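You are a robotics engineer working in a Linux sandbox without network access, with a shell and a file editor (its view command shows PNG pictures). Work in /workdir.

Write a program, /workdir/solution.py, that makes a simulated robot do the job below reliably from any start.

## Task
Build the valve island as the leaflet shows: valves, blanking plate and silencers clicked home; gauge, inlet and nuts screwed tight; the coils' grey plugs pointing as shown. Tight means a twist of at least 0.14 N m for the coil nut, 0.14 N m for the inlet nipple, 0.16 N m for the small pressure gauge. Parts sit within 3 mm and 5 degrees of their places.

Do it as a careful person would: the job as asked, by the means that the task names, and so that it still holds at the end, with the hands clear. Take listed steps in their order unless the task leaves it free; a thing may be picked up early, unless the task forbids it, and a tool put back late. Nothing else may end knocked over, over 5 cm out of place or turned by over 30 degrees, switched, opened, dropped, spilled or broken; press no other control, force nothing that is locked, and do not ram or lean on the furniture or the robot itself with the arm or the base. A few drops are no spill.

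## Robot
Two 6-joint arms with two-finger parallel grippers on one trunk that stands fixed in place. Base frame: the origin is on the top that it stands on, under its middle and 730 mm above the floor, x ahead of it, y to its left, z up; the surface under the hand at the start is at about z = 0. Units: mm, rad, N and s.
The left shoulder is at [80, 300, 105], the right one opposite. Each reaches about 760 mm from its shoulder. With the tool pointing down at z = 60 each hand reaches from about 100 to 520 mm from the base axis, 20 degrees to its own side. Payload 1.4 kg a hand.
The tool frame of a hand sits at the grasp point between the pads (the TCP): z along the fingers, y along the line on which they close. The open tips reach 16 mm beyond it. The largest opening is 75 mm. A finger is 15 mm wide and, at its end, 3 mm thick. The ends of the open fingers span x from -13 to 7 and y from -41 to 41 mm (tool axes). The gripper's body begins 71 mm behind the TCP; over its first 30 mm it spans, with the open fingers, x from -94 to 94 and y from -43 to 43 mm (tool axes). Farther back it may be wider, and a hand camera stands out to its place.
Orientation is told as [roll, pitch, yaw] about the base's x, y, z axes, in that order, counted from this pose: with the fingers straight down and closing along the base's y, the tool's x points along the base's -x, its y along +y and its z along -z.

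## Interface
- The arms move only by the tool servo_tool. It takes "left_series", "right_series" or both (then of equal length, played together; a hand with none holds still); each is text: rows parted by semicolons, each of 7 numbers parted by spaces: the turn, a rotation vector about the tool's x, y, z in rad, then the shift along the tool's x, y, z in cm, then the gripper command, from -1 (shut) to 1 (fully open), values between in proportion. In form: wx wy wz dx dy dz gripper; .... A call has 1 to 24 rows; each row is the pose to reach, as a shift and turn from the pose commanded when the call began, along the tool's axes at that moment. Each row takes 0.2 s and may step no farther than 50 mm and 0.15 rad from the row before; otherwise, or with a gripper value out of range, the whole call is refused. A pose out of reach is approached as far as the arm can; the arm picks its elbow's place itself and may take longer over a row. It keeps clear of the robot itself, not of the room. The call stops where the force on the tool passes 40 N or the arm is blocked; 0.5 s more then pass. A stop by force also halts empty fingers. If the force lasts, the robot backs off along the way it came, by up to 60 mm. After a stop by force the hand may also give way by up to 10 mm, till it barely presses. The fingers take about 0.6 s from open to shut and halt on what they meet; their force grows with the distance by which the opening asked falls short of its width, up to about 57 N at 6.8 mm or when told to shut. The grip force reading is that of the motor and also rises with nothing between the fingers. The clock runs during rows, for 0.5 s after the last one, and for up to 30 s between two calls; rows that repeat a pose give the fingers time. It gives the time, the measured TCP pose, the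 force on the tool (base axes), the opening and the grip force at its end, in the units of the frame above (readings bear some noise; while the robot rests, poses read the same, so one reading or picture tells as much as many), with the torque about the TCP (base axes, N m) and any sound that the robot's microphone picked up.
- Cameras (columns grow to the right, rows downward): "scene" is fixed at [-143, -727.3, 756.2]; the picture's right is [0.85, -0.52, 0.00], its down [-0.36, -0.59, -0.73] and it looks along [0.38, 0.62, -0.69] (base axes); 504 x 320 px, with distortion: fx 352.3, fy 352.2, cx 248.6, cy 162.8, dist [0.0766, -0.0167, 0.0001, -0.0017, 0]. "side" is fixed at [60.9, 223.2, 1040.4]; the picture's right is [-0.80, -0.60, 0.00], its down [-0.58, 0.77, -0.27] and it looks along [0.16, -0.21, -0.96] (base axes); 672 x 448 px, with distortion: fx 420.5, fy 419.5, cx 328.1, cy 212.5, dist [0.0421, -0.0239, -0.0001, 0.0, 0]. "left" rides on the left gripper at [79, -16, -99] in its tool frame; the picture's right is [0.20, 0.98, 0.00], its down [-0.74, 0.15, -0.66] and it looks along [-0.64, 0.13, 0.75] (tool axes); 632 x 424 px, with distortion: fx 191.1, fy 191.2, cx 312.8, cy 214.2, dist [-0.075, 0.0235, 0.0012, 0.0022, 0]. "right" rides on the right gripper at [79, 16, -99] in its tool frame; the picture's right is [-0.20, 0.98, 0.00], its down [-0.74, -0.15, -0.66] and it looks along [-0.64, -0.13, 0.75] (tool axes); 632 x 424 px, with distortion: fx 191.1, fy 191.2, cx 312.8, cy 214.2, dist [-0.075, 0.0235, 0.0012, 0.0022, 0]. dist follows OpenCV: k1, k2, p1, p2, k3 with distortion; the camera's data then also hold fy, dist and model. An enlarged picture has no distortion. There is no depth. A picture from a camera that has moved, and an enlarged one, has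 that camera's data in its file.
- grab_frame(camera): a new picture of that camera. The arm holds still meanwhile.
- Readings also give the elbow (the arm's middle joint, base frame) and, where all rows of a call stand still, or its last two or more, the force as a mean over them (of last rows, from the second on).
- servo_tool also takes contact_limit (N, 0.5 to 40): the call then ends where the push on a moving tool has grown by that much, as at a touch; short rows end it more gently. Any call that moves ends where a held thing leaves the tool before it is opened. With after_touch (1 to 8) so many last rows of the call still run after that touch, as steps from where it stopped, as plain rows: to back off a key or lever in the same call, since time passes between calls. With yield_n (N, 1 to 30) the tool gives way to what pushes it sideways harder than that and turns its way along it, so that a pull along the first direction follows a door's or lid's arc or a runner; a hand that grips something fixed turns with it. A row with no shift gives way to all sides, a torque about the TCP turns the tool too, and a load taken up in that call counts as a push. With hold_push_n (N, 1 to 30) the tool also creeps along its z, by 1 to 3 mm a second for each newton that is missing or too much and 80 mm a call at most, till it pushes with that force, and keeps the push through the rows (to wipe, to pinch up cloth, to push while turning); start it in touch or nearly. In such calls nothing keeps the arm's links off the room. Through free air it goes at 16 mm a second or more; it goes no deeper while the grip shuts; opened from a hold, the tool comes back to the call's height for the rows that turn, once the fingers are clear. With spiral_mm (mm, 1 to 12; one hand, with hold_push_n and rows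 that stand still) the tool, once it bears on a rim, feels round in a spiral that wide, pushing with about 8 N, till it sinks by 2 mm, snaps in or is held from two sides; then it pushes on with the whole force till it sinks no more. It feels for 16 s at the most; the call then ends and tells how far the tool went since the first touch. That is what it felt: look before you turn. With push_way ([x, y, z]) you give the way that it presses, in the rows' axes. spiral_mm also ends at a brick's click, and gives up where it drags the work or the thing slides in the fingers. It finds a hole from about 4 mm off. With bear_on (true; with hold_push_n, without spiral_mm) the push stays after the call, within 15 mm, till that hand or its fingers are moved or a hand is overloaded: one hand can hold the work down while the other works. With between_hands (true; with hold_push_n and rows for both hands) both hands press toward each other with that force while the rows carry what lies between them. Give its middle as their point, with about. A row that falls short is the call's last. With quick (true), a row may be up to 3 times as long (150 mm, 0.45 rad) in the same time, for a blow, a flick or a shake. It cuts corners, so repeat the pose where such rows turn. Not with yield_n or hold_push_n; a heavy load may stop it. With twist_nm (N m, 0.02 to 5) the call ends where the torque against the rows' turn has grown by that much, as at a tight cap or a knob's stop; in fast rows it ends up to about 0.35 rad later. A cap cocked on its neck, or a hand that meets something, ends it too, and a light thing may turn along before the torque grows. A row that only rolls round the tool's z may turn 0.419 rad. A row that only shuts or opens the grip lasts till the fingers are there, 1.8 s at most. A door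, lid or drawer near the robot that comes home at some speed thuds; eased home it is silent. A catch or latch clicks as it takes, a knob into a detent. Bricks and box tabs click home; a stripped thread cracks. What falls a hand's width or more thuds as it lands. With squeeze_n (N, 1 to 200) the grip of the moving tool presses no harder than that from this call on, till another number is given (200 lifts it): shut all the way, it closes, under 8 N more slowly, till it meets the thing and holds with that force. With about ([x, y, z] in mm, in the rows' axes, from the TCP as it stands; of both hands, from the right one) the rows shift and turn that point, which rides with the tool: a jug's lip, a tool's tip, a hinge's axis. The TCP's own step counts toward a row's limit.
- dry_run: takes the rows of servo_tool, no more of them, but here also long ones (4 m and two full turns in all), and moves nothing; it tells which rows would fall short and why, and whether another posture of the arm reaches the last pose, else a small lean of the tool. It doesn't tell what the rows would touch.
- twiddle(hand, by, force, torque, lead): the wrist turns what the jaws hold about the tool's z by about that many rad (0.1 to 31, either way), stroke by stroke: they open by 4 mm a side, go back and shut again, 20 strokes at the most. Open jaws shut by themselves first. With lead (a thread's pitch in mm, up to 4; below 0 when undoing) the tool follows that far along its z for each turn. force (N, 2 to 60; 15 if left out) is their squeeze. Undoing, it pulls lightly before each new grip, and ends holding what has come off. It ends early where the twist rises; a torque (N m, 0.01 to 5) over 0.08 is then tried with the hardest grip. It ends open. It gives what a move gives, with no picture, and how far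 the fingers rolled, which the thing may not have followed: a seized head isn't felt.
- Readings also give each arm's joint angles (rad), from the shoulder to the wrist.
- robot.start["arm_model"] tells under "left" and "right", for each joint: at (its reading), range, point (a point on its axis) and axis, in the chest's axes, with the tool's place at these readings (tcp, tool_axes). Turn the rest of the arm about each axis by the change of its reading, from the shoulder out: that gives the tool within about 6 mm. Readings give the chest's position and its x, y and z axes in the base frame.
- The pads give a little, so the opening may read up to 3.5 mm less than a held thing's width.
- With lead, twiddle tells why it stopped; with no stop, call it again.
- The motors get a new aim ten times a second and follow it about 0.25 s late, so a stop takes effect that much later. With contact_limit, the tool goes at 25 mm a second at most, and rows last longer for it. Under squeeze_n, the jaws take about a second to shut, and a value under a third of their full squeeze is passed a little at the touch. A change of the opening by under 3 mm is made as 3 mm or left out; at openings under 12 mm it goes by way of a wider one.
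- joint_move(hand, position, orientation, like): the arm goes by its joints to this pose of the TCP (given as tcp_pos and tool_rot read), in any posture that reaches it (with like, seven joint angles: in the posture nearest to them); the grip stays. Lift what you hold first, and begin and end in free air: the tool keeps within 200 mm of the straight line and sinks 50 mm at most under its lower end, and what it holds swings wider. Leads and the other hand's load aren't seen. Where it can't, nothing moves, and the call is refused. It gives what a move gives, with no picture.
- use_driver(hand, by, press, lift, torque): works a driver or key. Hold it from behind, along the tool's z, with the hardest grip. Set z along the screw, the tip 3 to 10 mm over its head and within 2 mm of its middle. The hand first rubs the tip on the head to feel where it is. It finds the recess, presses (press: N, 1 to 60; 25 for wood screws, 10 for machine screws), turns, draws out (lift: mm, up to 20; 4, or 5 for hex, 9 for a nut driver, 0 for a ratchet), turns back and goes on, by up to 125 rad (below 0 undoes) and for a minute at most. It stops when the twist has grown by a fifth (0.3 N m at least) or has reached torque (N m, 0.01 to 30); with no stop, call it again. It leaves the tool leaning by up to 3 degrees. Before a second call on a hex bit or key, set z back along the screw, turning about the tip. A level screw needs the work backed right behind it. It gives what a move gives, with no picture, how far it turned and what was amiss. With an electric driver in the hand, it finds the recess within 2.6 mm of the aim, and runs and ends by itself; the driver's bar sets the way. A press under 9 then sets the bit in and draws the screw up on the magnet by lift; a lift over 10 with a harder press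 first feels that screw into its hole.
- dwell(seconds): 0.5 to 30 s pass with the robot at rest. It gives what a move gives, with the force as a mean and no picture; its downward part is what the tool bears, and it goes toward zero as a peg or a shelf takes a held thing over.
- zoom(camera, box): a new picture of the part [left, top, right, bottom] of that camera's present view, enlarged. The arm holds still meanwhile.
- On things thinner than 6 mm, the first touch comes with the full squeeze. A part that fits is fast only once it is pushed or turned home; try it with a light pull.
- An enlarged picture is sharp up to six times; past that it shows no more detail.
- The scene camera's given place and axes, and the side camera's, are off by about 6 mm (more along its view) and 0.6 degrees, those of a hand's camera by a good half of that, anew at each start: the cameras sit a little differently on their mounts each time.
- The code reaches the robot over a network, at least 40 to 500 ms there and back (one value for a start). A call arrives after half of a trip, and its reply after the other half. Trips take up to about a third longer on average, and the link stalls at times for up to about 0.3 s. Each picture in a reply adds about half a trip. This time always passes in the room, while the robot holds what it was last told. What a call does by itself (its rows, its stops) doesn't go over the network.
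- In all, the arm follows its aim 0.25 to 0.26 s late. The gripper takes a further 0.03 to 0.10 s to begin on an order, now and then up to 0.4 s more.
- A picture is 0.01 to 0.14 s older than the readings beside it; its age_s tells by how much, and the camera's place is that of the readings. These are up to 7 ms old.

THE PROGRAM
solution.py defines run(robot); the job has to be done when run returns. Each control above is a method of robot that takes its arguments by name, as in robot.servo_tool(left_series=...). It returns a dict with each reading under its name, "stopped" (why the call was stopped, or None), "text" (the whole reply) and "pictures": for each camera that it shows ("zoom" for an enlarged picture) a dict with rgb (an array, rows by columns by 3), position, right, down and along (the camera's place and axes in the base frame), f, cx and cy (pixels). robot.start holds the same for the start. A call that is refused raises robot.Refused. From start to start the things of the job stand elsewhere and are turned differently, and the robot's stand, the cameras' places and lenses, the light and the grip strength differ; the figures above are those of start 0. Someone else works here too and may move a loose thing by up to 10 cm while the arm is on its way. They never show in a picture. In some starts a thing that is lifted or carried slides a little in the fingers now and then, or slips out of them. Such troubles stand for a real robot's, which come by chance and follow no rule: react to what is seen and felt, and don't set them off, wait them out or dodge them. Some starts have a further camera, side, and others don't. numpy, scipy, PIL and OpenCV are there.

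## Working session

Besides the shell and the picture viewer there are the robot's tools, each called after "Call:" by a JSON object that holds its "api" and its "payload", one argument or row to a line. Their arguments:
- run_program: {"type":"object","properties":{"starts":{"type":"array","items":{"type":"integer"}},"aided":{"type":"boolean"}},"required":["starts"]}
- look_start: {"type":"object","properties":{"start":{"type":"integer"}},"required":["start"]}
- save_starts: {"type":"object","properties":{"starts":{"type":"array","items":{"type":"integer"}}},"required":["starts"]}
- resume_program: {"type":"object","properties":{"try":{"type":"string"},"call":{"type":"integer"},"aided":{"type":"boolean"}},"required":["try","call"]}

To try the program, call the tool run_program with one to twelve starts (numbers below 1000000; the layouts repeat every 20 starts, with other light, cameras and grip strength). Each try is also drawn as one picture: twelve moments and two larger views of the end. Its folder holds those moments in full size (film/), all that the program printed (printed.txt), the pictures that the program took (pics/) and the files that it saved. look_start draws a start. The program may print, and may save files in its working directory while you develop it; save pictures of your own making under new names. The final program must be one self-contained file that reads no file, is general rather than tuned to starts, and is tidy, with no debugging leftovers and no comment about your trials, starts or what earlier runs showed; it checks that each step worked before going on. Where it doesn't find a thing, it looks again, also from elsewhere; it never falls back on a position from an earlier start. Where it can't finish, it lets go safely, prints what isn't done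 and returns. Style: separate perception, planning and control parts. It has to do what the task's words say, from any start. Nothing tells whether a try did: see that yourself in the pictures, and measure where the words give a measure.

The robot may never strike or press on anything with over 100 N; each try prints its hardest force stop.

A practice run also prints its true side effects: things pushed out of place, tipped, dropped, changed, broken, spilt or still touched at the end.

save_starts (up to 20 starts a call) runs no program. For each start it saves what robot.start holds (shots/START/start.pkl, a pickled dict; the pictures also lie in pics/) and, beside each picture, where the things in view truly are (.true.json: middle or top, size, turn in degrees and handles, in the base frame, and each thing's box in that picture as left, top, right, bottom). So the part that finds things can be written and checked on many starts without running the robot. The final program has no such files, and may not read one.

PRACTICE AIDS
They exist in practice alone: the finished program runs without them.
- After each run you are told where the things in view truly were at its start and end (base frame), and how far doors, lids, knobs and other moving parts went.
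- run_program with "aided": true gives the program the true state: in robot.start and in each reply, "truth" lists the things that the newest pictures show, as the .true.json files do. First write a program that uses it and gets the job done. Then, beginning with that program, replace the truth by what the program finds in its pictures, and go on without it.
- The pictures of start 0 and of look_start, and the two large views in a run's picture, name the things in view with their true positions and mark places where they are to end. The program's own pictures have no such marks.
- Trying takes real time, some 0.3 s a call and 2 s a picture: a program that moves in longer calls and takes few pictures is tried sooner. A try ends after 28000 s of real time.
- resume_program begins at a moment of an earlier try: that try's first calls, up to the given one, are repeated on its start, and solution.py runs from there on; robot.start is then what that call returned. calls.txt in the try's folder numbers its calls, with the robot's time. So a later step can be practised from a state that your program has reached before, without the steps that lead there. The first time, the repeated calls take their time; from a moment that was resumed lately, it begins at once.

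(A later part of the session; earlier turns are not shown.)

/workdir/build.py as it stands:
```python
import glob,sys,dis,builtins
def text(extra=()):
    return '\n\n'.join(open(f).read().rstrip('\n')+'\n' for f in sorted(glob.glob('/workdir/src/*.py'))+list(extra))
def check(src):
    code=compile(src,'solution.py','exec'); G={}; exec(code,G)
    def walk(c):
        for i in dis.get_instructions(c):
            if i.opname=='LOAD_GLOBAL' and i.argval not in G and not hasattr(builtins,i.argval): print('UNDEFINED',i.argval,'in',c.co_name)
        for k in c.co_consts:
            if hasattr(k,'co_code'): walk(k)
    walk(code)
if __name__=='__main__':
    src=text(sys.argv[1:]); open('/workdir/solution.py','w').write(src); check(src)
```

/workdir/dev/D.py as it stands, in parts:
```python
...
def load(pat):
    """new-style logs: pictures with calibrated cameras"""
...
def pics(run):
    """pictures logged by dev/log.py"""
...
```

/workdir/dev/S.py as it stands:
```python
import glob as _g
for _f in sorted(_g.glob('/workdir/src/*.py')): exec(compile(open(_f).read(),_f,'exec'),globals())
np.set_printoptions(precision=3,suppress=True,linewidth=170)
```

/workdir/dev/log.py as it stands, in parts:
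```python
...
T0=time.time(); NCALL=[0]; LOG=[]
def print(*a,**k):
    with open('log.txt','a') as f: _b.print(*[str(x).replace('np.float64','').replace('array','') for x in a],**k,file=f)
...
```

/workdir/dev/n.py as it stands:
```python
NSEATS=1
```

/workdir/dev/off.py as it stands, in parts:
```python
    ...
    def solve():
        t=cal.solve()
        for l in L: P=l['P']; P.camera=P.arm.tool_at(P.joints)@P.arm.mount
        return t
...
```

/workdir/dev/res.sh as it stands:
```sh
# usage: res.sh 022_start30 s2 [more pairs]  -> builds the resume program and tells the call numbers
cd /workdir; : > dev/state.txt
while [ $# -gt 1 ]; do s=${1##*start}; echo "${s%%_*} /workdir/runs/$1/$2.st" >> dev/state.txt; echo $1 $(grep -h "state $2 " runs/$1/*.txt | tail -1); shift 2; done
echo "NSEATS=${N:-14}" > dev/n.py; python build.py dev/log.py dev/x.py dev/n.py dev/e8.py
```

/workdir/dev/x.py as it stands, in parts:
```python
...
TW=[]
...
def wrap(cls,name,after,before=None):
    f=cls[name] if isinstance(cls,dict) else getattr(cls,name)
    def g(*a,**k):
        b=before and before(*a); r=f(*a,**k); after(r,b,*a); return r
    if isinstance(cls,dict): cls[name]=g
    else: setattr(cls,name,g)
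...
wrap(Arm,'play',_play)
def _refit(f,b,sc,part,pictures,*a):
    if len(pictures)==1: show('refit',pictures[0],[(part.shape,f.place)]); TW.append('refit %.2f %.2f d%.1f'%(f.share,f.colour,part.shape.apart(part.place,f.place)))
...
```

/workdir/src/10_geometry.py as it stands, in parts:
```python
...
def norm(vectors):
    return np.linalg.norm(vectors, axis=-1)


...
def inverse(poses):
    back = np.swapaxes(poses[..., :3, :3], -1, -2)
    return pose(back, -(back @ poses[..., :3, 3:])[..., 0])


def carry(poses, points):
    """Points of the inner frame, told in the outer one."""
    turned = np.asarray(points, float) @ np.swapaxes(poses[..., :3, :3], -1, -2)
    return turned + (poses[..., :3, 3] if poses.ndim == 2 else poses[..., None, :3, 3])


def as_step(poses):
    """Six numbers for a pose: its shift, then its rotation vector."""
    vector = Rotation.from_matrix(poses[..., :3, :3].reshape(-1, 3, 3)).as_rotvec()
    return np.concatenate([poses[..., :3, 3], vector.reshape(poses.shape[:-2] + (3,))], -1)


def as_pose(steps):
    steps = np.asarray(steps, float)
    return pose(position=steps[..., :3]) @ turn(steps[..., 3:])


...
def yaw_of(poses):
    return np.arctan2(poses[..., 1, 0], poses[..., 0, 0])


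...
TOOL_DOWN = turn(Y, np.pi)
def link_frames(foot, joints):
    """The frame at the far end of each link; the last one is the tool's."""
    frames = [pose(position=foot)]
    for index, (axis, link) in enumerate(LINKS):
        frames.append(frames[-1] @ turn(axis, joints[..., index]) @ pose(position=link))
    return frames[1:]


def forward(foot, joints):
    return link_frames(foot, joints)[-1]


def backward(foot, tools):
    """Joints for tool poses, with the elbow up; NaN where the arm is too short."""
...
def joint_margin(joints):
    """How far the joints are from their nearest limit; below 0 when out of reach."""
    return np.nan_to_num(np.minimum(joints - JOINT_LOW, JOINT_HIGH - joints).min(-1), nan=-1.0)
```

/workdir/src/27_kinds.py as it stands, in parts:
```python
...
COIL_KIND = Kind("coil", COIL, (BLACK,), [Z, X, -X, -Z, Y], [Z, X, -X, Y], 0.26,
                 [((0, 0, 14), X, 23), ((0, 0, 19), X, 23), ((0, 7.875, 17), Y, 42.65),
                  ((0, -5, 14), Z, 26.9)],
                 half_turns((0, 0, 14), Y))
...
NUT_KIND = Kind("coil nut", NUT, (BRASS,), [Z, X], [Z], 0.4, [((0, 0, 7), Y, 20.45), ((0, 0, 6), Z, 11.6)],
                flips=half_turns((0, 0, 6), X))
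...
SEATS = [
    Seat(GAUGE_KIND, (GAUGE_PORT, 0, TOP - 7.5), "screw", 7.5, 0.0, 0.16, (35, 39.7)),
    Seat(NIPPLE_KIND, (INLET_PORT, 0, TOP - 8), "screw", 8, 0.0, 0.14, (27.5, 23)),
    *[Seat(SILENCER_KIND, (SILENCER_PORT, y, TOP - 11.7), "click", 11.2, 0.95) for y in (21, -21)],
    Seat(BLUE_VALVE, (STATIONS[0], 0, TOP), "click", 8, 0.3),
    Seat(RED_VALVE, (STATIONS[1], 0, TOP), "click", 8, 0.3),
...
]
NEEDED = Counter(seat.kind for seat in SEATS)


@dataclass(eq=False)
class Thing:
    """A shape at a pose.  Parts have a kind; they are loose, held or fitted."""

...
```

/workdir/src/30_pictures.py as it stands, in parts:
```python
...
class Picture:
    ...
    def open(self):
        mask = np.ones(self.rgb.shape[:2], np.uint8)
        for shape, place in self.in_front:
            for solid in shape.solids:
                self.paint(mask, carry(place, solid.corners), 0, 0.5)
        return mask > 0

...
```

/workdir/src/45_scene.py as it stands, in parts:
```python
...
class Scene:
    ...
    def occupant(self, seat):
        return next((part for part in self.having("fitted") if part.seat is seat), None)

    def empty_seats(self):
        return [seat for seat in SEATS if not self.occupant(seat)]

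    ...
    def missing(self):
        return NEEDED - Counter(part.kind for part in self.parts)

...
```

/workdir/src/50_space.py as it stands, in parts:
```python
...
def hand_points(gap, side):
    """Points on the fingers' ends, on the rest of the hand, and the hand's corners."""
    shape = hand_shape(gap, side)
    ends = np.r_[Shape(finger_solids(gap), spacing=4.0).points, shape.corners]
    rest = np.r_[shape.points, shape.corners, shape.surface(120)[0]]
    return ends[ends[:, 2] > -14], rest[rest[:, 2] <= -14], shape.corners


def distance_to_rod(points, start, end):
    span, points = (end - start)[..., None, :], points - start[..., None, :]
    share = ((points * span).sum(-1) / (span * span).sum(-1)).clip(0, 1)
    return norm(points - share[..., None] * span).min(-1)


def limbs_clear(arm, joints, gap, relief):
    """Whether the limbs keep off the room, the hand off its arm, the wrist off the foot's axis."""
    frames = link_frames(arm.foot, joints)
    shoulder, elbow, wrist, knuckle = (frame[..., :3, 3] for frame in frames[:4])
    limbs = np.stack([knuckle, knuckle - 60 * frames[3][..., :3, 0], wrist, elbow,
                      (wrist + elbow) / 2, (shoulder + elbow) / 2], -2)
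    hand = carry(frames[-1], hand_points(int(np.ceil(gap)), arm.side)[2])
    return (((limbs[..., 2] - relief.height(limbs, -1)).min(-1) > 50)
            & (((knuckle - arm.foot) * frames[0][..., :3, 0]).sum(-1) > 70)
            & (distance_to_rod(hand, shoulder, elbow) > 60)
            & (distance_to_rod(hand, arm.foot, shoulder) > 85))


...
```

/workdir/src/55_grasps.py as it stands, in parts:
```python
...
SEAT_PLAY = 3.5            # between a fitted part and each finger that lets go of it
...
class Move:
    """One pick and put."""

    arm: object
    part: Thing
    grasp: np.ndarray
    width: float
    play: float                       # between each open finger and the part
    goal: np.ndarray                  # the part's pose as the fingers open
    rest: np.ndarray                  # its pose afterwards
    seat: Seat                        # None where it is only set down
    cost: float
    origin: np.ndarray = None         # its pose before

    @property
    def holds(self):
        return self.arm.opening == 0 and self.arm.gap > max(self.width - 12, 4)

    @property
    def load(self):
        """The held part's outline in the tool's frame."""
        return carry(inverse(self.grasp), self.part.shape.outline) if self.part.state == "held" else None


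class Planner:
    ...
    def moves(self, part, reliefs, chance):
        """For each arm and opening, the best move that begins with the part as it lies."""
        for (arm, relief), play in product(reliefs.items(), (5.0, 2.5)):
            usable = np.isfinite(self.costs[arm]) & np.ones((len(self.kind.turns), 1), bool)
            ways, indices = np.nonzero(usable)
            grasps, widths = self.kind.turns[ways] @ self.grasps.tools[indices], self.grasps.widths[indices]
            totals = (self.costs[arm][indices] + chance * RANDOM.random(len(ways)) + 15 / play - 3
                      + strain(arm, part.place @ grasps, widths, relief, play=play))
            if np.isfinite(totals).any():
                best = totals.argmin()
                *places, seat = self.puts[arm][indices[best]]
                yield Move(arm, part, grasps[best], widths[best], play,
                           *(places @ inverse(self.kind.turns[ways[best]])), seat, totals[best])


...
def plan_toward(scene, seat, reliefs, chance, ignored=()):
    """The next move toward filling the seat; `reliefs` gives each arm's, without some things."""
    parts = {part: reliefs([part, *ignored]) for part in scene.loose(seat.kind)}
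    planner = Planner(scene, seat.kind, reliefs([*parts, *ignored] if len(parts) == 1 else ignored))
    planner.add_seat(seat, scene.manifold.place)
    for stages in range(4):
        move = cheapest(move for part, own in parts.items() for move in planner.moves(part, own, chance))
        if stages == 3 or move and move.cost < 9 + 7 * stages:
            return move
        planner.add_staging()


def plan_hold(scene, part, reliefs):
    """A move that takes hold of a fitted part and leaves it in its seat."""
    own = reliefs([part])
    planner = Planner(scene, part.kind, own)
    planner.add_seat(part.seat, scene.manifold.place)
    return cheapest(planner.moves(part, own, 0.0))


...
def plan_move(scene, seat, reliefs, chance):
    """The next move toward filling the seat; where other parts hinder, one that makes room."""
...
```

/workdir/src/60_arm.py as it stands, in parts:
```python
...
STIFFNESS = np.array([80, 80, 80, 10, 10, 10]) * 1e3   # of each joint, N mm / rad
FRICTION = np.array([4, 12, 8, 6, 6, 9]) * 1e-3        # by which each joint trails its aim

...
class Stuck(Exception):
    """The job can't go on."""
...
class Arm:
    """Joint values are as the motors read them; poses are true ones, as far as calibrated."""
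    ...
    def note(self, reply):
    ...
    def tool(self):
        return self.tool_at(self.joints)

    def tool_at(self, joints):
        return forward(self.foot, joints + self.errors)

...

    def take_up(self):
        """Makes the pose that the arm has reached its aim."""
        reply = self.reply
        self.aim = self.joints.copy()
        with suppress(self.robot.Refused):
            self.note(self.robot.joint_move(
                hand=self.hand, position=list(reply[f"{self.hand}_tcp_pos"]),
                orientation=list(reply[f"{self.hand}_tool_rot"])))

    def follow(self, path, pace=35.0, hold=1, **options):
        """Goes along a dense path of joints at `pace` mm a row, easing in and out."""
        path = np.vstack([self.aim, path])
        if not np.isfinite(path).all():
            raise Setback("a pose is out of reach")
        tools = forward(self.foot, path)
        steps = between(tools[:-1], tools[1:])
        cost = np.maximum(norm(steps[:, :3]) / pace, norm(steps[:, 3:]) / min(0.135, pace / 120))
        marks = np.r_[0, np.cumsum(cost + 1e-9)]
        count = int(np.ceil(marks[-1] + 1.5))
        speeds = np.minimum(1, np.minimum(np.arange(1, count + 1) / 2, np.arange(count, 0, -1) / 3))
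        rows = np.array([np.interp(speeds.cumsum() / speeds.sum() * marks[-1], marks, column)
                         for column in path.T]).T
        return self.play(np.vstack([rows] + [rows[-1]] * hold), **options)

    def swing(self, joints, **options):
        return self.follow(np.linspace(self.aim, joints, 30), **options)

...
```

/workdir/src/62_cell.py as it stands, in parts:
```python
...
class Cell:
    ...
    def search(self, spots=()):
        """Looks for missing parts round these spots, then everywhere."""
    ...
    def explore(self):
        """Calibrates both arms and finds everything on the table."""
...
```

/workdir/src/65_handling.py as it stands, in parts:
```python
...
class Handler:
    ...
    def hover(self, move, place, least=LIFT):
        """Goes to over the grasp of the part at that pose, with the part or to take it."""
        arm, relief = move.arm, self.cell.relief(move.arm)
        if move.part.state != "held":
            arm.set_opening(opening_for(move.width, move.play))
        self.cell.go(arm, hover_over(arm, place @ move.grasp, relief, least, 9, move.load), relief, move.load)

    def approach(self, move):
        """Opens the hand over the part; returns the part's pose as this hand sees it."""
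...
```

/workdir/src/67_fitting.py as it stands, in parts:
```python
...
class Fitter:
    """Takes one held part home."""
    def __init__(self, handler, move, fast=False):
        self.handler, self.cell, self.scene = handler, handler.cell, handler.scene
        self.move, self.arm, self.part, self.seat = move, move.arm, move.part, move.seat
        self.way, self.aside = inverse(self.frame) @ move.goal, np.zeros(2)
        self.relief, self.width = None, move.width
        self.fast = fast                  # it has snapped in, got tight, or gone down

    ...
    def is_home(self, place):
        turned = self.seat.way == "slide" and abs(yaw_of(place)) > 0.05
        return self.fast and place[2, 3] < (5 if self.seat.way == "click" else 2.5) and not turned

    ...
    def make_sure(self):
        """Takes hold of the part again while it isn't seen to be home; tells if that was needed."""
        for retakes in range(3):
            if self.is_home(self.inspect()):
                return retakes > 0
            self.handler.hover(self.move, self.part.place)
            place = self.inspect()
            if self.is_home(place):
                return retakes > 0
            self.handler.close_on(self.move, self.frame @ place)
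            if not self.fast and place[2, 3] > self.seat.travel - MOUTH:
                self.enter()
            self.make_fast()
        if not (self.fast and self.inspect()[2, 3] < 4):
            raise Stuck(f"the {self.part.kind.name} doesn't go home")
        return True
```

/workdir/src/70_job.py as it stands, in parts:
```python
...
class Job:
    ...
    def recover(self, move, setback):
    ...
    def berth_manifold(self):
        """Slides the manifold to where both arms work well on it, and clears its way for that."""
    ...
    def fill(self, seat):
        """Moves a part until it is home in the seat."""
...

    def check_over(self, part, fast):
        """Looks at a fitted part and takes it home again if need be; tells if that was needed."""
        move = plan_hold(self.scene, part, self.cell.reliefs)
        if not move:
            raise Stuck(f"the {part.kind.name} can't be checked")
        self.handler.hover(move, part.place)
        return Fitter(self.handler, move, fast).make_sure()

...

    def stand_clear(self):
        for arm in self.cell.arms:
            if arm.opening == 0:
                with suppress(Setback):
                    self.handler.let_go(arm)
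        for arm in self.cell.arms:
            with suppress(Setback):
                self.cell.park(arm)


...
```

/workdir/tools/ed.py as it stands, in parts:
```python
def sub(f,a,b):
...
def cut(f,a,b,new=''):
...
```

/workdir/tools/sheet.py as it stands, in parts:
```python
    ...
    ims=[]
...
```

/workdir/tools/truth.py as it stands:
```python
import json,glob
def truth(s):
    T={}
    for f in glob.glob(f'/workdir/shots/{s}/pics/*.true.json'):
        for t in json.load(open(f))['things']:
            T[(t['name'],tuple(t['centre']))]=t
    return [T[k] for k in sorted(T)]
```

```bash
cd /workdir && cat > /tmp/t4.py <<'E'
import sys; sys.path[:0]=['dev']
from D import *
np.set_printoptions(precision=1,suppress=True,linewidth=200)
for s in (69,67,62):
  PL=pickle.load(open(f'runs/032_start{s}/plays.pkl','rb'))
  for h in ('left','right'):
    A=[];r=[];Jn=[]; base=np.array([60,300.*(1 if h=='left' else -1),0]); q00=[p for p in PL if p[0]==h][0][1][0]; T0=forward(base,q00)
    for hand,(aim0,q0),rows,q,err,f,m in PL:
        if hand!=h: continue
        R=np.vstack([aim0,rows]); 
        if len(R)<4 or joint_margin(rows[-1])<.02: continue
        mv=R[-1]-R[max(len(R)-7,0)]; late=R[-1]-R[max(len(R)-5,0)]; ok=(abs(mv)>.03)&(mv*late>0)
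        T=forward(base,rows[-1]); G=np.array([(backward(base,T0@as_pose(e*1e-4)@inverse(T0)@T)-rows[-1])/1e-4 for e in np.eye(6)]).T
        F=np.c_[np.diag(np.sign(mv)),-G,np.eye(6)]
        A+=list(F[ok]); r+=list((rows[-1]-q)[ok]); Jn+=list(np.flatnonzero(ok))
    A,r,Jn=np.array(A),np.array(r),np.array(Jn); print(s,h,len(r),T0[:3,3],as_step(T0@TOOL_DOWN)[3:]*1e3)
    rms=lambda e:np.array([np.sqrt(np.mean(e[Jn==j]**2)) for j in range(6)])*1e3
    for name,c in (('fric',list(range(6))),('const',[*range(6),*range(12,18)]),('rigid',list(range(12)))):
        x=np.linalg.solve(A[:,c].T@A[:,c]+np.eye(len(c))*1e-12,A[:,c].T@r); print('  %-5s'%name,rms(r-A[:,c]@x),x[:6]*1e3,x[6:]*[1,1,1,1e3,1e3,1e3] if name=='rigid' else x[6:]*1e3)
E
python /tmp/t4.py
```

```text
69 left 264 [398.  296.3 113.1] [-5.  9.  0.]
  fric  [3.  3.4 3.4 3.4 3.2 4. ] [2.7 7.7 7.3 6.1 6.3 4.8] []
  const [2.5 3.3 3.2 3.4 3.2 3.8] [2.6 7.6 7.6 6.2 6.3 4.8] [ 1.6  0.7 -1.3  0.1 -0.2  1.3]
  rigid [2.4 3.3 3.1 3.4 3.  3.6] [2.6 7.8 7.9 6.3 6.3 4.8] [ 0.3 -0.5  0.4  0.4  0.7 -0. ]
69 right 236 [ 398.6 -296.1  119.7] [ 7.  25.  -2.1]
  fric  [2.7 3.4 4.9 3.6 2.8 2.8] [2.6 7.8 5.3 3.5 6.2 5.5] []
  const [2.5 3.2 3.4 3.1 2.8 2.6] [2.5 7.9 6.6 4.3 6.2 5.6] [-0.9  1.1 -3.7  1.9  0.  -1. ]
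  rigid [2.5 3.2 3.5 3.1 2.9 2.5] [2.9 7.7 6.  4.2 6.3 5.5] [ 0.3  0.1  0.6  0.4  0.2 -0.1]
67 left 233 [399.1 295.7 120.7] [-5.  5.  2.]
  fric  [2.7 3.3 4.8 5.3 2.9 3.7] [4.7 6.1 7.2 5.4 6.1 5.5] []
  const [2.7 3.3 4.7 4.7 2.9 3.7] [4.6 6.1 6.9 4.7 6.1 5.5] [-0.1  0.   0.8 -2.7  0.3 -0.2]
  rigid [2.6 3.3 4.5 4.8 2.7 3.7] [4.4 6.1 6.7 5.  6.  5.6] [ 0.2 -0.   0.1  0.4  2.  -0.7]
67 right 237 [ 397.5 -296.6  120.9] [ 3.1 28.  -4. ]
  fric  [3.7 4.2 4.1 4.2 3.5 4.4] [2.8 7.2 6.3 5.4 5.3 5.9] []
  const [3.7 3.7 3.8 4.1 3.5 4.4] [2.9 6.6 6.8 5.  5.3 5.9] [-0.5  2.  -1.6 -1.   0.2 -0.1]
  rigid [3.5 3.7 3.7 4.  3.4 4. ] [3.4 6.4 6.5 4.9 5.5 6.2] [ 0.6  0.2  0.1 -0.6  0.5 -1.4]
62 left 255 [397.8 296.  122.6] [-5. 12.  0.]
  fric  [3.4 4.1 4.1 3.9 2.4 4. ] [4.2 7.4 8.1 6.5 5.7 3.9] []
  const [3.4 4.  4.1 3.9 2.4 3.8] [4.2 7.3 8.2 6.5 5.7 3.8] [-0.4  0.8 -0.3 -0.1 -0.4  1.2]
  rigid [3.4 3.8 3.8 3.5 2.4 3.8] [4.5 7.2 8.  6.4 6.  3.8] [ 0.3 -0.1  0.   2.  -0.1 -1.8]
62 right 231 [ 399.  -296.   127.2] [ 5. 19. -2.]
  fric  [2.7 4.  5.3 4.3 2.7 3.6] [2.9 7.2 5.9 5.8 7.4 3.5] []
  const [2.7 3.8 4.5 4.2 2.  3.2] [3.  6.9 6.7 6.2 7.5 3.2] [ 0.5  1.3 -2.7  1.1  1.9  1.8]
  rigid [2.5 3.7 4.4 4.2 2.2 3. ] [3.4 6.8 6.6 6.3 7.6 3.3] [ 0.2 -0.   0.4 -1.   0.2 -1.7]
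```

```bash
cd /workdir && cat dev/e8.py; cat > dev/e9.py <<'E'
def _build(J):
    cell=J.cell; arm=cell.arms[1]; seat=J.scene.empty_seats()[0]
    move=plan_move(J.scene,seat,cell.reliefs,0.1)
    def tell(tag): print(tag,arm.aim,(arm.aim-arm.joints)*1e3,arm.tool_at(arm.aim)[:3,3]-arm.tool[:3,3])
    def wiggle():
        q=arm.aim.copy()
        for s in (1,-1,1,-1):
            arm.swing(q+s*np.array([.06,-.04,-.0,.0,.06,.06])+np.array([0,-.1,s*.06,-.0,0,0])); arm.swing(q,hold=2); tell('w%d'%s)
    J.handler.hover(move,move.part.place,50); tell('hover'); wiggle()
    T=forward(arm.base,arm.aim)@TOOL_DOWN
    arm.note(arm.robot.joint_move(hand='right',position=list(map(float,T[:3,3])),orientation=list(map(float,Rotation.from_matrix(T[:3,:3]).as_euler('xyz'))))); tell('sync'); wiggle()
Job.build=_build
E
bash dev/res.sh 030_start69 s5; python build.py dev/log.py dev/x.py dev/n.py dev/e8.py dev/e9.py; grep -o "'[^']*'" runs/030_start69/log.txt | head -3; grep -o "<[0-9]* [^>]*>" runs/030_start69/log.txt | grep -v snap | head
```

```text
_Cell=Cell
def Cell(robot):
    f=dict(l.split() for l in open('/workdir/dev/state.txt'))[str(start_no())]; cell=load_state(robot,f); cell.explore=lambda:0
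    if cell.scene.having('fitted') or '/b' in f[-9:]: Job.berth_manifold=(lambda f,n=[0]:lambda J:(n.append(1),len(n)>2 and f(J)))(Job.berth_manifold)
    def fill(J,seat,f=Job.fill,n=[]):
        n.append(1)
        if len(n)>NSEATS: raise Stuck('enough')
        f(J,seat)
    Job.fill=fill
    return cell
030_start69 state s5 call 611
```

Call:
{"api": "resume_program", "payload": {
  "try": "runs/030_start69",
  "call": 611
}}

```text
start 69: the program ran to its end; ended at 1199 s after 20 calls; force stops 0; side effects: none; picture: runs/033_start69/film.png
truly, at the start (base frame, mm): valve manifold middle [303.0, 49.0, 20.0], turned 1.0 degrees; solenoid coil middle [378.0, 336.0, 23.0], turned 41.0 degrees; solenoid coil middle [501.0, 419.0, 16.0], turned -95.0 degrees; solenoid coil middle [458.0, 233.0, 23.0], turned -121.0 degrees; blue valve middle [276.0, 246.0, 22.0], turned 129.0 degrees; coil nut middle [258.0, -241.0, 15.0], turned -82.0 degrees; red valve middle [282.0, 407.0, 22.0], turned 9.0 degrees; coil nut middle [327.0, -173.0, 11.0], turned -27.0 degrees; green valve middle [311.0, 312.0, 43.0], turned -88.0 degrees; coil nut middle [490.0, -407.0, 15.0], turned 67.0 degrees; blanking plate middle [329.0, -356.0, 17.0], turned -91.0 degrees; silencer middle [509.0, -293.0, 8.0], turned 14.0 degrees; silencer middle [417.0, -195.0, 17.0], turned -116.0 degrees; inlet nipple middle [377.0, -211.0, 19.0], turned 83.0 degrees; small pressure gauge middle [387.0, -342.0, 24.0], turned 18.0 degrees; valve board middle [356.0, 314.0, 10.0], turned -88.0 degrees
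truly, at the end (base frame, mm): valve manifold middle [255.0, -11.0, 20.0], turned -23.0 degrees; solenoid coil middle [378.0, 336.0, 23.0], turned 41.0 degrees; solenoid coil middle [501.0, 419.0, 16.0], turned -95.0 degrees; solenoid coil middle [458.0, 233.0, 23.0], turned -121.0 degrees; blue valve middle [186.0, 18.0, 66.0], turned -23.0 degrees; coil nut middle [258.0, -241.0, 15.0], turned -82.0 degrees; red valve middle [225.0, 2.0, 66.0], turned -22.0 degrees; coil nut middle [327.0, -173.0, 11.0], turned -27.0 degrees; green valve middle [311.0, 312.0, 43.0], turned -88.0 degrees; coil nut middle [490.0, -407.0, 15.0], turned 67.0 degrees; blanking plate middle [328.0, -356.0, 17.0], turned -89.0 degrees; silencer middle [328.0, -64.0, 45.0], turned 9.0 degrees; silencer middle [344.0, -25.0, 45.0], turned 57.0 degrees; inlet nipple middle [370.0, -58.0, 45.0], turned 9.0 degrees; small pressure gauge middle [142.0, 36.0, 42.0], turned 139.0 degrees; valve board middle [356.0, 314.0, 10.0], turned -88.0 degrees
```

```bash
cd /workdir && cat runs/033_start69/log.txt | cut -c1-250
```

```text
hover [-0.4   0.01  1.96  1.1  -0.04  1.15] [ -8.82 -13.27  16.56   2.93   3.77   5.98] [-5.25 -0.88 -0.8 ]
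w1 [-0.4   0.01  1.96  1.1  -0.04  1.15] [-9.84 -0.24  3.16  9.62 -2.9  -1.55] [-3.43 -0.84 -0.41]
w-1 [-0.4   0.01  1.96  1.1  -0.04  1.15] [-4.04 -2.97 15.12 10.63  8.44  9.32] [-6.58  0.23 -3.02]
w1 [-0.4   0.01  1.96  1.1  -0.04  1.15] [-13.01  -2.8    3.99   8.62  -6.69  -5.44] [-3.51 -1.09  0.14]
w-1 [-0.4   0.01  1.96  1.1  -0.04  1.15] [-3.24 -0.73 13.37  9.12  5.87 10.36] [-5.57  0.52 -3.06]
sync [-0.4   0.01  1.96  1.1  -0.04  1.15] [ 0.33 -0.54  7.75  1.7   5.1   7.02] [-2.36  0.28 -1.86]
w1 [-0.4   0.01  1.96  1.1  -0.04  1.15] [ -1.37  11.32 -10.37   3.15  -6.14  -7.87] [ 1.78 -0.15  0.05]
w-1 [-0.4   0.01  1.96  1.1  -0.04  1.15] [ 2.54 10.53  0.95  0.76  2.65  0.39] [-0.55  0.46 -2.79]
w1 [-0.4   0.01  1.96  1.1  -0.04  1.15] [ -1.52  12.43 -13.27   2.2   -2.4   -1.26] [ 2.77 -1.15  0.31]
w-1 [-0.4   0.01  1.96  1.1  -0.04  1.15] [ 4.84  7.14  7.54 -2.56  5.32  5.49] [-1.26  1.01 -3.7 ]
The valve island is built.
END 631 t 9 cpu 1 mb 243
```

```bash
cd /workdir && grep -l "truly" -r runs/030_start66 runs/028_start61 | head; for s in 66 67 68 70 71; do echo == $s; grep -A1 -E "^\[[0-9]+ t[0-9]+\] coil [lr] SEAT" runs/030_start$s/log.txt | grep -o "seated[^(]*$" | tr '\n' ';'; echo; grep -E "^check" runs/030_start$s/log.txt | cut -c1-200; done
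```

```text
== 66
seated 0.74 0.54 z0.7 yaw-0.5;seated 0.76 0.67 z0.1 yaw-0.8;seated 0.78 0.60 z1.1 yaw0.0;
check coil seated 0.71 0.29 z0.9 yaw-3.0 seated 0.75 0.27 z-0.1 yaw-1.0
check coil seated 0.79 0.58 z-0.1 yaw-1.0
check coil seated 0.79 0.17 z0.3 yaw-0.3
== 67
seated 0.75 0.76 z0.2 yaw0.0;seated 0.79 0.60 z0.7 yaw0.2;seated 0.78 0.74 z-0.1 yaw-2.3;
check coil seated 0.68 0.52 z-0.1 yaw-3.0 seated 0.69 0.51 z-0.1 yaw-3.0 gap43.7 (-2.1 -0.3 1.7) seated 0.71 0.54 z0.8 yaw0.3
== 68
seated 0.74 0.78 z-0.1 yaw0.2;seated 0.73 0.87 z0.6 yaw0.6;seated 0.77 0.76 z-0.1 yaw0.2;
check coil seated 0.68 0.56 z-0.6 yaw-1.5
check coil seated 0.59 -0.27 z-0.9 yaw-2.3 seated 0.69 -0.04 z-0.9 yaw-0.5
check coil seated 0.70 0.57 z-0.6 yaw-1.1
== 70
seated 0.79 0.76 z0.6 yaw-0.8;seated 0.77 0.56 z0.2 yaw0.7;seated 0.77 0.78 z0.1 yaw-1.2;
check coil seated 0.72 0.19 z-0.2 yaw0.4
check coil seated 0.74 0.58 z-0.4 yaw0.3
check coil seated 0.75 0.48 z-0.6 yaw0.1
== 71
seated 0.79 0.58 z0.8 yaw0.5;seated 0.78 0.65 z0.0 yaw-0.6;seated 0.76 0.77 z0.2 yaw-1.1;
check coil seated 0.76 0.25 z-0.5 yaw-0.0
check coil seated 0.76 0.57 z-0.6 yaw-0.4
check coil seated 0.79 0.49 z0.4 yaw-1.3
```

```bash
cd /workdir && grep -h -B1 -A2 "GO FAILED" runs/03*/log.txt runs/028*/log.txt | cut -c1-420; grep -l "GO FAILED" runs/03*/log.txt runs/028*/log.txt; grep -n "POLE\|PARKED_ARM\|FOOT_PLATE\|^WALLS" src/*.py | head; grep -h -o "<[0-9]* [^>]*>" runs/030*/log.txt runs/028*/log.txt | sed 's/[0-9.]\+/#/g' | sort | uniq -c | sort -rn | head -20
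```

```text
    refit 0.84 0.87 d1.7 gap9.8 <287 right hand out of reach, approached as far as the arm can: row 2 (row 2: the arm would meet the robot's body; short by 4>
  GO FAILED the right arm was stopped: out of reach right [ 1.87 -0.5   2.77  0.62  0.73 -1.87] [ 1.87 -0.49  2.78  0.63  0.74 -1.87] by hover
inlet nipple: the right arm was stopped: out of reach
    HELD 0.73 d4.8 a2
--
    refit 0.85 0.84 d1.4 gap9.8 <310 right hand out of reach, approached as far as the arm can: row 2 (row 2: the arm would meet the robot's body; short by 7>
  GO FAILED the right arm was stopped: out of reach right [ 1.87 -0.55  2.78  0.64  0.74 -1.87] [ 1.87 -0.49  2.78  0.63  0.74 -1.87] by hover
inlet nipple: the right arm was stopped: out of reach
[323 t384] inlet nipple r stage [160. -90.  -0.] c11 w11 [45. 45.] [ 369. -211.   19.]
--
[439 t564] red valve l stage [ 240. -110.   -0.] c8 w58 [37. 52.] [186. 404.  21.]
  GO FAILED the left arm was stopped: out of reach left [ 1.61 -0.16  2.46  1.16  0.5  -0.82] [ 1.61 -0.11  2.47  1.16  0.51 -0.82] by hover
red valve: the left arm was stopped: out of reach
[443 t577] red valve l stage [ 240. -110.   -0.] c9 w58 [37. 52.] [186. 404.  21.]
  GO FAILED the left arm was stopped: out of reach left [ 1.6  -0.16  2.46  1.16  0.5  -0.83] [ 1.58 -0.13  2.48  1.15  0.52 -0.85] by hover
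red valve: the left arm was stopped: out of reach
[446 t589] red valve l stage [ 240. -110.   -0.] c9 w58 [37. 52.] [186. 404.  21.]
  GO FAILED the left arm was stopped: out of reach left [ 1.6  -0.16  2.46  1.16  0.5  -0.83] [ 1.58 -0.13  2.48  1.15  0.52 -0.85] by hover
red valve: the left arm was stopped: out of reach
[449 t603] red valve l stage [ 190. -100.   -0.] c9 w9 [30. 60.] [186. 404.  21.]
runs/030_start67/log.txt
runs/028_start64/log.txt
src/25_models.py:44:POLE = Shape([lathe(BLACK, (100, 0), (100, 900), sides=12)], spacing=1000)
src/25_models.py:45:FOOT_PLATE, PARKED_ARM = block(-80, 60, -105, 105, 12), block(-60, 300, -90, 90, 600)
src/25_models.py:46:WALLS = [block(-1100, 300, *sorted([side * (TABLE_WIDTH / 2 - 10), side * 1000]), 900) for side in (1, -1)]
src/40_finding.py:219:                   for thing in [*known, *taken] if thing.kind or thing.shape is FOOT_PLATE):
src/45_scene.py:51:        self.feet = [Thing(FOOT_PLATE, shift(*arm.base)) for arm in arms]
src/45_scene.py:52:        self.barriers = [Thing(POLE, np.eye(4))]
src/62_cell.py:18:        parked = (PARKED_ARM, on_table(*idle.foot[:2], idle.parking[0]))
     70 <# heard: snap>
      2 <# right hand out of reach, approached as far as the arm can: row # (row #: the arm would meet the robot's body; short by #>
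```

```bash
cd /workdir && cat src/25_models.py
```

```text
TOP, STUD_TOP = 32.0, 40.0
STATIONS = (-75.0, -33.0, 9.0, 51.0)
GAUGE_PORT, SILENCER_PORT, INLET_PORT = -122.0, 88.0, 124.0


def manifold_shape():
    places = [(x, y) for x in STATIONS for y in (-15, 15)]
    studs = [lathe(BRASS, (7.95, TOP), (7.95, 38.6), (5.8, STUD_TOP), at=at, sides=16) for at in places]
    ports = [disc(STEEL, size, x, y, TOP) for size, x, y in
             [(11.2, GAUGE_PORT, 0), (14.5, INLET_PORT, 0),
              (6.8, SILENCER_PORT, -21), (6.8, SILENCER_PORT, 21)]]
    tag = Mark(rectangle(112.1, 136.1, -32, -14.1), shift(0, 0, TOP), BLUE)
    return Shape([prism(ALU, rectangle(-145.5, 145.5, -49.5, 49.5), 0.5, 6),
                  prism(ALU, rectangle(-141.55, 141.55, -33.55, 33.55), 6, TOP - 0.2), *studs],
                 [tag, *ports], 4)


MANIFOLD = manifold_shape()


def board_shape(*fixtures):
    label = Mark(rectangle(-126.5, -115.3, -40.5, 40.5), shift(0, 0, BOARD_TOP), WHITE)
    return Shape([prism(WOOD, rectangle(-129.7, 129.7, -124.7, 124.7), 0, BOARD_TOP), *fixtures],
                 [label], 4)


BOARD_TOP = 9.0
VALVE_BOARD = board_shape(*[lathe(BLACK, (7, BOARD_TOP), (7, 18.5), at=(55, y), sides=12)
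                            for y in (-70, 0, 70)])
FITTINGS_BOARD = board_shape(prism(BLACK, rectangle(42.3, 68, -94.7, 94.7), BOARD_TOP, 24.6),
                             *[lathe(BLACK, (5.8, BOARD_TOP), (5.8, 16.5), at=(-55, y), sides=12)
                               for y in (-20, 30, 80)])
LEAFLET = Shape([Solid([(x, y, z) for x, z in ((0, 1), (149, 259), (149, 1)) for y in (-210, 210)],
                       WHITE)], spacing=6)
TABLE_DEPTH, TABLE_WIDTH = 760.0, 1232.0
TABLE_TOP = Shape([prism(TABLE, rectangle(-TABLE_DEPTH, 0, -TABLE_WIDTH / 2, TABLE_WIDTH / 2), -1, 0)],
                  spacing=15)


def block(x0, x1, y0, y1, height):
    return Shape([prism(BLACK, rectangle(x0, x1, y0, y1), 0, height)], spacing=1000)


POLE = Shape([lathe(BLACK, (100, 0), (100, 900), sides=12)], spacing=1000)
FOOT_PLATE, PARKED_ARM = block(-80, 60, -105, 105, 12), block(-60, 300, -90, 90, 600)
WALLS = [block(-1100, 300, *sorted([side * (TABLE_WIDTH / 2 - 10), side * 1000]), 900) for side in (1, -1)]


def hexagon(across_flats):
    return ring(across_flats / np.cos(np.pi / 6), 6)


def valve_shape(colour):
    fittings = [lathe(STEEL, (9, 29.8), (9, 37), at=(0, y), sides=16) for y in (-8.9, -21.9)]
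    label = Mark(rectangle(-8, 8, 13, 22), shift(0, -28.75, 0) @ turn(X, np.pi / 2), WHITE)
    return Shape([prism(colour, rectangle(-12.1, 12.1, -28.75, 28.75), 0.2, 29.8),
                  lathe(STEEL, (8.9, 29.8), (8.9, 58), at=(0, STEM), sides=16),
                  lathe(STEEL, (7.3, 58), (7.3, 67), at=(0, STEM), sides=16), *fittings],
                 [label, *[disc(STEEL, 8.8, 0, y, 0.2, down=True) for y in (-15, 15)]])


STEM, VALVE_HEIGHT, COIL_HEIGHT = 14.1, 30.0, 28.0
COIL = Shape([prism(BLACK, rectangle(-11.5, 11.5, -13.45, 13.45), 0.55, 27.45),
              prism(GREY, rectangle(-8.65, 8.65, 13.45, 29.2), 6.55, 25.05),
              lathe(BRASS, (3.9, 25.05), (3.9, 26), at=(0, 22), sides=16)],
             [disc(STEEL, 10, 0, 0, 27.45), disc(STEEL, 10, 0, 0, 0.55, down=True)])
PLATE = Shape([prism(BLACK, rectangle(-12.1, 12.1, -28.7, 28.7), 0.35, 15.65)],
              [disc(STEEL, 8.8, 0, y, 0.35, down=True) for y in (-15, 15)], folds=2)
NUT = Shape([lathe(BRASS, (20.45, 0.2), (20.45, 11.8))],
            [disc(STEEL, 9.6, 0, 0, 11.8), disc(STEEL, 9.6, 0, 0, 0.2, down=True)], folds=1000)
SILENCER = Shape([lathe(BLACK, (5.7, 0.5), (5.7, 11.7), sides=16),
                  lathe(BLACK, (15.3, 11.7), (15.3, 17.5)),
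                  lathe(WHITE, (14.85, 17.5), (14.85, 47.4), (10.95, 49.5))], folds=1000)
NIPPLE = Shape([lathe(BRASS, (12.9, 0.2), (12.9, 8.55)), prism(BRASS, hexagon(19.95), 8.55, 21.1),
                lathe(BRASS, (11.3, 21.1), (11.3, 31.9)), lathe(BRASS, (8.8, 31.9), (8.8, 34.8)),
                lathe(BRASS, (11.3, 34.8), (11.3, 40.7), (8.6, 41.8))],
               [disc(STEEL, 7, 0, 0, 41.8)], folds=6)
NIPPLE_BODY = Shape([Solid(carry(turn(Z, np.pi / 6), solid.corners), BRASS) for solid in NIPPLE.solids])
GAUGE = Shape([lathe(BRASS, (9.1, 0.1), (9.1, 8.5), sides=16), prism(BRASS, hexagon(13.8), 8.5, 14.9),
               lathe(BLACK, (35.9, 14.9), (39.7, 17.1), (39.7, 34.1), (36.1, 35.15), sides=36)],
              [Mark(ring(35.9, 36), shift(0, 0, 35.15), WHITE)], folds=1000)


def finger_solids(gap):
    def level(side, back, front, inner, outer, z):
        return rectangle(back, front, *sorted(side * (gap / 2 + np.array([inner, outer])))), z
    levels = [(-7.7, 4, 0.2, 3.4, 16), (-24.8, 3.9, 0.35, 5.4, -4.7), (-66.8, 4.3, 3.4, 22.8, -48)]
    return [loft(BLACK, level(side, *levels[k]), level(side, *levels[k + 1]))
            for side in (-1, 1) for k in (0, 1)]


def finger_outline(gap):
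    """The fingers as their camera sees them: by their outline alone."""
    shape = Shape(finger_solids(gap), spacing=1.0)
    shape.rounded[:] = True
    return shape


def hand_shape(gap, side):
    """Fingers, their roots, the rails, the motor, and the camera on its stalk."""
    def root(sign):
        span = sorted(sign * (gap / 2 + np.array([0, 24])))
        return prism(BLACK, rectangle(-95, 4, *span), -63, -46)
    lens = np.array([80, -16 * side, -103])
    cube = [lens + 19 * np.array(way) for way in (*np.eye(3), *-np.eye(3))]
    cube += [lens + [0, y, 0] + 16 * way for y in (-12, 12) for way in (X, -X, Z, -Z)]
    stalk = [end + 5 * way for end in (lens, [-20, 0, -112]) for way in (Y, -Y, Z, -Z)]
    return Shape([*finger_solids(gap), root(-1), root(1),
                  prism(BLACK, rectangle(-94, 4, -43, 43), -82, -62),
                  lathe(BLACK, (60, -190), (60, -82), at=(-44, 0), sides=8),
                  Solid(cube, BLACK), Solid(stalk, BLACK)], spacing=9.0)


@lru_cache(20)
def hand_in_view(gap):
    return Shape(hand_shape(gap, 1).solids[:-2], spacing=1000)
```

```bash
cd /workdir && cat > /tmp/t5.py <<'E'
import sys,glob; sys.path[:0]=['dev']
from D import *
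np.set_printoptions(precision=2,suppress=True,linewidth=200)
def feats(q,side):
    foot=np.array([60,300.*side,0]); fr=link_frames(foot,q); sh,el,wr,kn=(f[...,:3,3] for f in fr[:4]); hand=carry(fr[-1],hand_points(20,side)[2])
    motor=kn-60*fr[3][...,:3,0]
    P=np.stack([kn,motor,wr],-2)
    return np.stack([distance_to_rod(hand,sh,el),distance_to_rod(hand,foot+0*sh,sh),distance_to_rod(P,sh,el),distance_to_rod(P,foot+0*sh,sh),norm(hand[...,:2]).min(-1),norm(P[...,:2]).min(-1),norm(el[...,:2]),((kn-foot)*fr[0][...,:3,0]).sum(-1),-100*q[...,2]],-1)
print(feats(np.array([[1.87,-0.5,2.77,0.62,0.73,-1.87],[1.87,-0.55,2.78,0.64,0.74,-1.87]]),-1))
print(feats(np.array([[1.61,-0.16,2.46,1.16,0.5,-0.82]]),1))
F=[]
for f in glob.glob('runs/0[23][058]_start*/pics.pkl'):
    L=pickle.load(open(f,'rb'))
    for h,s in (('left',1),('right',-1)):
        q=np.array([p['joints'] for p in L if p['hand']==h]); F.append(feats(q,s))
F=np.vstack(F); print(len(F)); print(np.percentile(F,[0,.1,.5,1,3,10],0))
E
python /tmp/t5.py
```

```text
[[ 102.97   97.78  127.47  127.47  111.67  112.64  412.1   137.98 -277.  ]
 [  98.85   94.03  123.38  123.38  115.23  118.43  423.49  132.28 -278.  ]]
[[  88.37   88.37  166.88  173.07  406.4   480.25  284.54  177.45 -246.  ]]Traceback (most recent call last):
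  File "/tmp/t5.py", line 15, in <module>
    q=np.array([p['joints'] for p in L if p['hand']==h]); F.append(feats(q,s))
                                                                   ~~~~~^^^^^
  File "/tmp/t5.py", line 5, in feats
    foot=np.array([60,300.*side,0]); fr=link_frames(foot,q); sh,el,wr,kn=(f[...,:3,3] for f in fr[:4]); hand=carry(fr[-1],hand_points(20,side)[2])
                                        ~~~~~~~~~~~^^^^^^^^
  File "/workdir/src/10_geometry.py", line 117, in link_frames
    frames.append(frames[-1] @ turn(axis, joints[..., index]) @ pose(position=link))
                                          ~~~~~~^^^^^^^^^^^^
IndexError: index 0 is out of bounds for axis 0 with size 0
```

```bash
cd /workdir && sed -i 's/F.append(feats(q,s))/len(q) and F.append(feats(q,s))/' /tmp/t5.py && python /tmp/t5.py; grep -h "robot's body" runs/030_start67/printed.txt runs/030_start67/calls.txt | head -3
```

```text
[[ 102.97   97.78  127.47  127.47  111.67  112.64  412.1   137.98 -277.  ]
 [  98.85   94.03  123.38  123.38  115.23  118.43  423.49  132.28 -278.  ]]
[[  88.37   88.37  166.88  173.07  406.4   480.25  284.54  177.45 -246.  ]]
3247
[[  66.24   76.4   142.66  142.66   42.41   87.9   150.06   50.69 -277.61]
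 [  68.14   82.93  145.23  152.52   44.48   91.14  155.51   64.   -268.66]
 [  76.32   93.05  163.54  168.39   46.32  103.71  174.19   98.76 -259.95]
 [  87.92  100.67  172.95  175.91   47.6   111.65  183.48  114.51 -256.5 ]
 [ 105.32  123.13  184.99  190.8    64.26  132.83  194.69  151.75 -247.86]
 [ 122.35  153.34  222.58  246.28   94.98  169.04  221.38  201.67 -221.76]]
```

```bash
cd /workdir && PYTHONPATH=tools python - <<'E'
from ed import *
sub('src/60_arm.py','np.array([4, 12, 8, 6, 6, 9])','np.array([4, 10, 8, 6, 6, 7])')
cut('src/60_arm.py','    def take_up(self):','    def follow(self','''    def anchor(self):
        """Tells the robot the aim as a whole; rows only tell its changes, and their errors add up."""
        tool = forward(self.base, self.aim) @ TOOL_DOWN
        with suppress(self.robot.Refused):
            self.note(self.robot.joint_move(
                hand=self.hand, position=tool[:3, 3].tolist(),
                orientation=Rotation.from_matrix(tool[:3, :3]).as_euler("xyz").tolist(),
                like=[float(angle) for angle in self.reply[f"{self.hand}_joint angles"]]))

    def take_up(self):
        """Makes the pose that the arm has reached its aim."""
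        self.aim = self.joints.copy()
        self.anchor()

''')
sub('src/65_handling.py','''least, 9, move.load), relief, move.load)
''','''least, 9, move.load), relief, move.load)
        arm.anchor()
''')
sub('src/50_space.py','''            & (distance_to_rod(hand, shoulder, elbow) > 60)
''','''            & (distance_to_rod(limbs[..., :3, :], shoulder, elbow) > 145)
            & (distance_to_rod(hand, shoulder, elbow) > 60)
''')
sub('src/67_fitting.py','''        self.relief, self.width = None, move.width
''','''        self.relief, self.width, move.play = None, move.width, SEAT_PLAY
''')
sub('src/67_fitting.py','self.handler.hover(self.move, self.part.place)','self.handler.hover(self.move, self.frame @ self.way)')
sub('src/67_fitting.py','abs(yaw_of(place)) > 0.05','abs(yaw_of(place)) > 0.055')
E
sed -n 60,90p src/60_arm.py; cat tools/ed.py
```

```text
    def tool_at(self, joints):
        return forward(self.foot, joints + self.errors)

    def joints_for(self, tools):
        return backward(self.foot, tools) - self.errors

    def play(self, rows, **options):
        """Sends joint aims, one for each fifth of a second."""
        rows = np.clip(rows, JOINT_LOW, JOINT_HIGH)
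        for first in range(0, len(rows), 24):
            part = rows[first:first + 24]
            steps = between(forward(self.foot, self.aim), forward(self.foot, part))
            grip = np.full(len(part), self.opening / OPEN * 2 - 1)
            text = "; ".join(" ".join(f"{number:.5f}" for number in row)
                             for row in np.c_[steps[:, 3:], steps[:, :3] / 10, grip])
            try:
                reply = self.note(self.robot.servo_tool(**{f"{self.hand}_series": text}, **options))
            except self.robot.Refused as refusal:
                raise Setback(f"a move was refused: {refusal}") from refusal
            self.heard += reply["text"]
            if "out of reach" in reply["text"]:
                reply["stopped"] = "out of reach"
            if reply["stopped"]:
                self.take_up()
                break
            self.aim = part[-1].copy()
        return reply

    def anchor(self):
        """Tells the robot the aim as a whole; rows only tell its changes, and their errors add up."""
        tool = forward(self.base, self.aim) @ TOOL_DOWN
def sub(f,a,b):
    f=f if '/' in f else '/workdir/src/'+f
    s=open(f).read(); assert s.count(a)==1,(f,a,s.count(a)); open(f,'w').write(s.replace(a,b))
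def cut(f,a,b,new=''):
    f=f if '/' in f else '/workdir/src/'+f
    s=open(f).read(); assert s.count(a)==1,(f,a,s.count(a)); i=s.index(a); j=s.index(b,i) if b else len(s); open(f,'w').write(s[:i]+new+s[j:])
```

```bash
cd /workdir && PYTHONPATH=tools python - <<'E'
from ed import *
cut('src/70_job.py','    def check_over(self','    def stand_clear','''    def check_over(self, seat, fast):
        """Looks at a seat's part and takes it home again if need be; tells if it was left alone."""
        for tries in range(4):
            part = self.scene.occupant(seat)
            if not part:
                return True
            move = plan_hold(self.scene, part, self.cell.reliefs, tries)
            if not move:
                break
            try:
                fitter = Fitter(self.handler, move, fast)
                self.handler.hover(move, move.goal)
                return not fitter.make_sure() and not tries
            except Setback as setback:
                self.recover(move, setback)
        raise Stuck(f"the {seat.kind.name} can't be checked")

    def straighten_coils(self):
        """Turns back each coil that its nut has dragged round, and tightens that nut again."""
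        for coil, nut in zip(seats_of(COIL_KIND), seats_of(NUT_KIND)):
            for _ in range(2):
                if self.check_over(coil, fast=True):
                    break
                self.check_over(nut, fast=False)

    def build(self):
        self.cell.explore()
        for _ in range(2):
            if self.scene.missing():
                self.cell.search()
        self.berth_manifold()
        for _ in range(2):
            for seat in self.scene.empty_seats():
                self.fill(seat)
            self.straighten_coils()
            if not self.scene.empty_seats():
                return
        raise Stuck("parts don't stay in their seats")

''')
sub('src/27_kinds.py','''NEEDED = Counter(seat.kind for seat in SEATS)
''','''NEEDED = Counter(seat.kind for seat in SEATS)


def seats_of(kind):
    return [seat for seat in SEATS if seat.kind is kind]
''')
sub('src/55_grasps.py','def plan_hold(scene, part, reliefs):','def plan_hold(scene, part, reliefs, chance):')
sub('src/55_grasps.py','planner.moves(part, own, 0.0)','planner.moves(part, own, chance)')
sub('src/55_grasps.py','    origin: np.ndarray = None         # its pose before','    origin: np.ndarray                # its pose before')
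sub('src/55_grasps.py','seat, totals[best])','seat, totals[best], part.place)')
sub('dev/x.py',"def _refit(f","""def _anch(r,b,arm):
    d=norm(arm.tool[:3,3]-b[0])
    if d>1.5: TW.append('DRIFT%.1f'%d)
    if arm.reply is b[1]: TW.append('ANCHOR REFUSED')
wrap(Arm,'anchor',_anch,lambda a:(a.tool[:3,3],a.reply))
def _refit(f""")
E
python build.py dev/log.py dev/x.py
```

```text
(no output)
```

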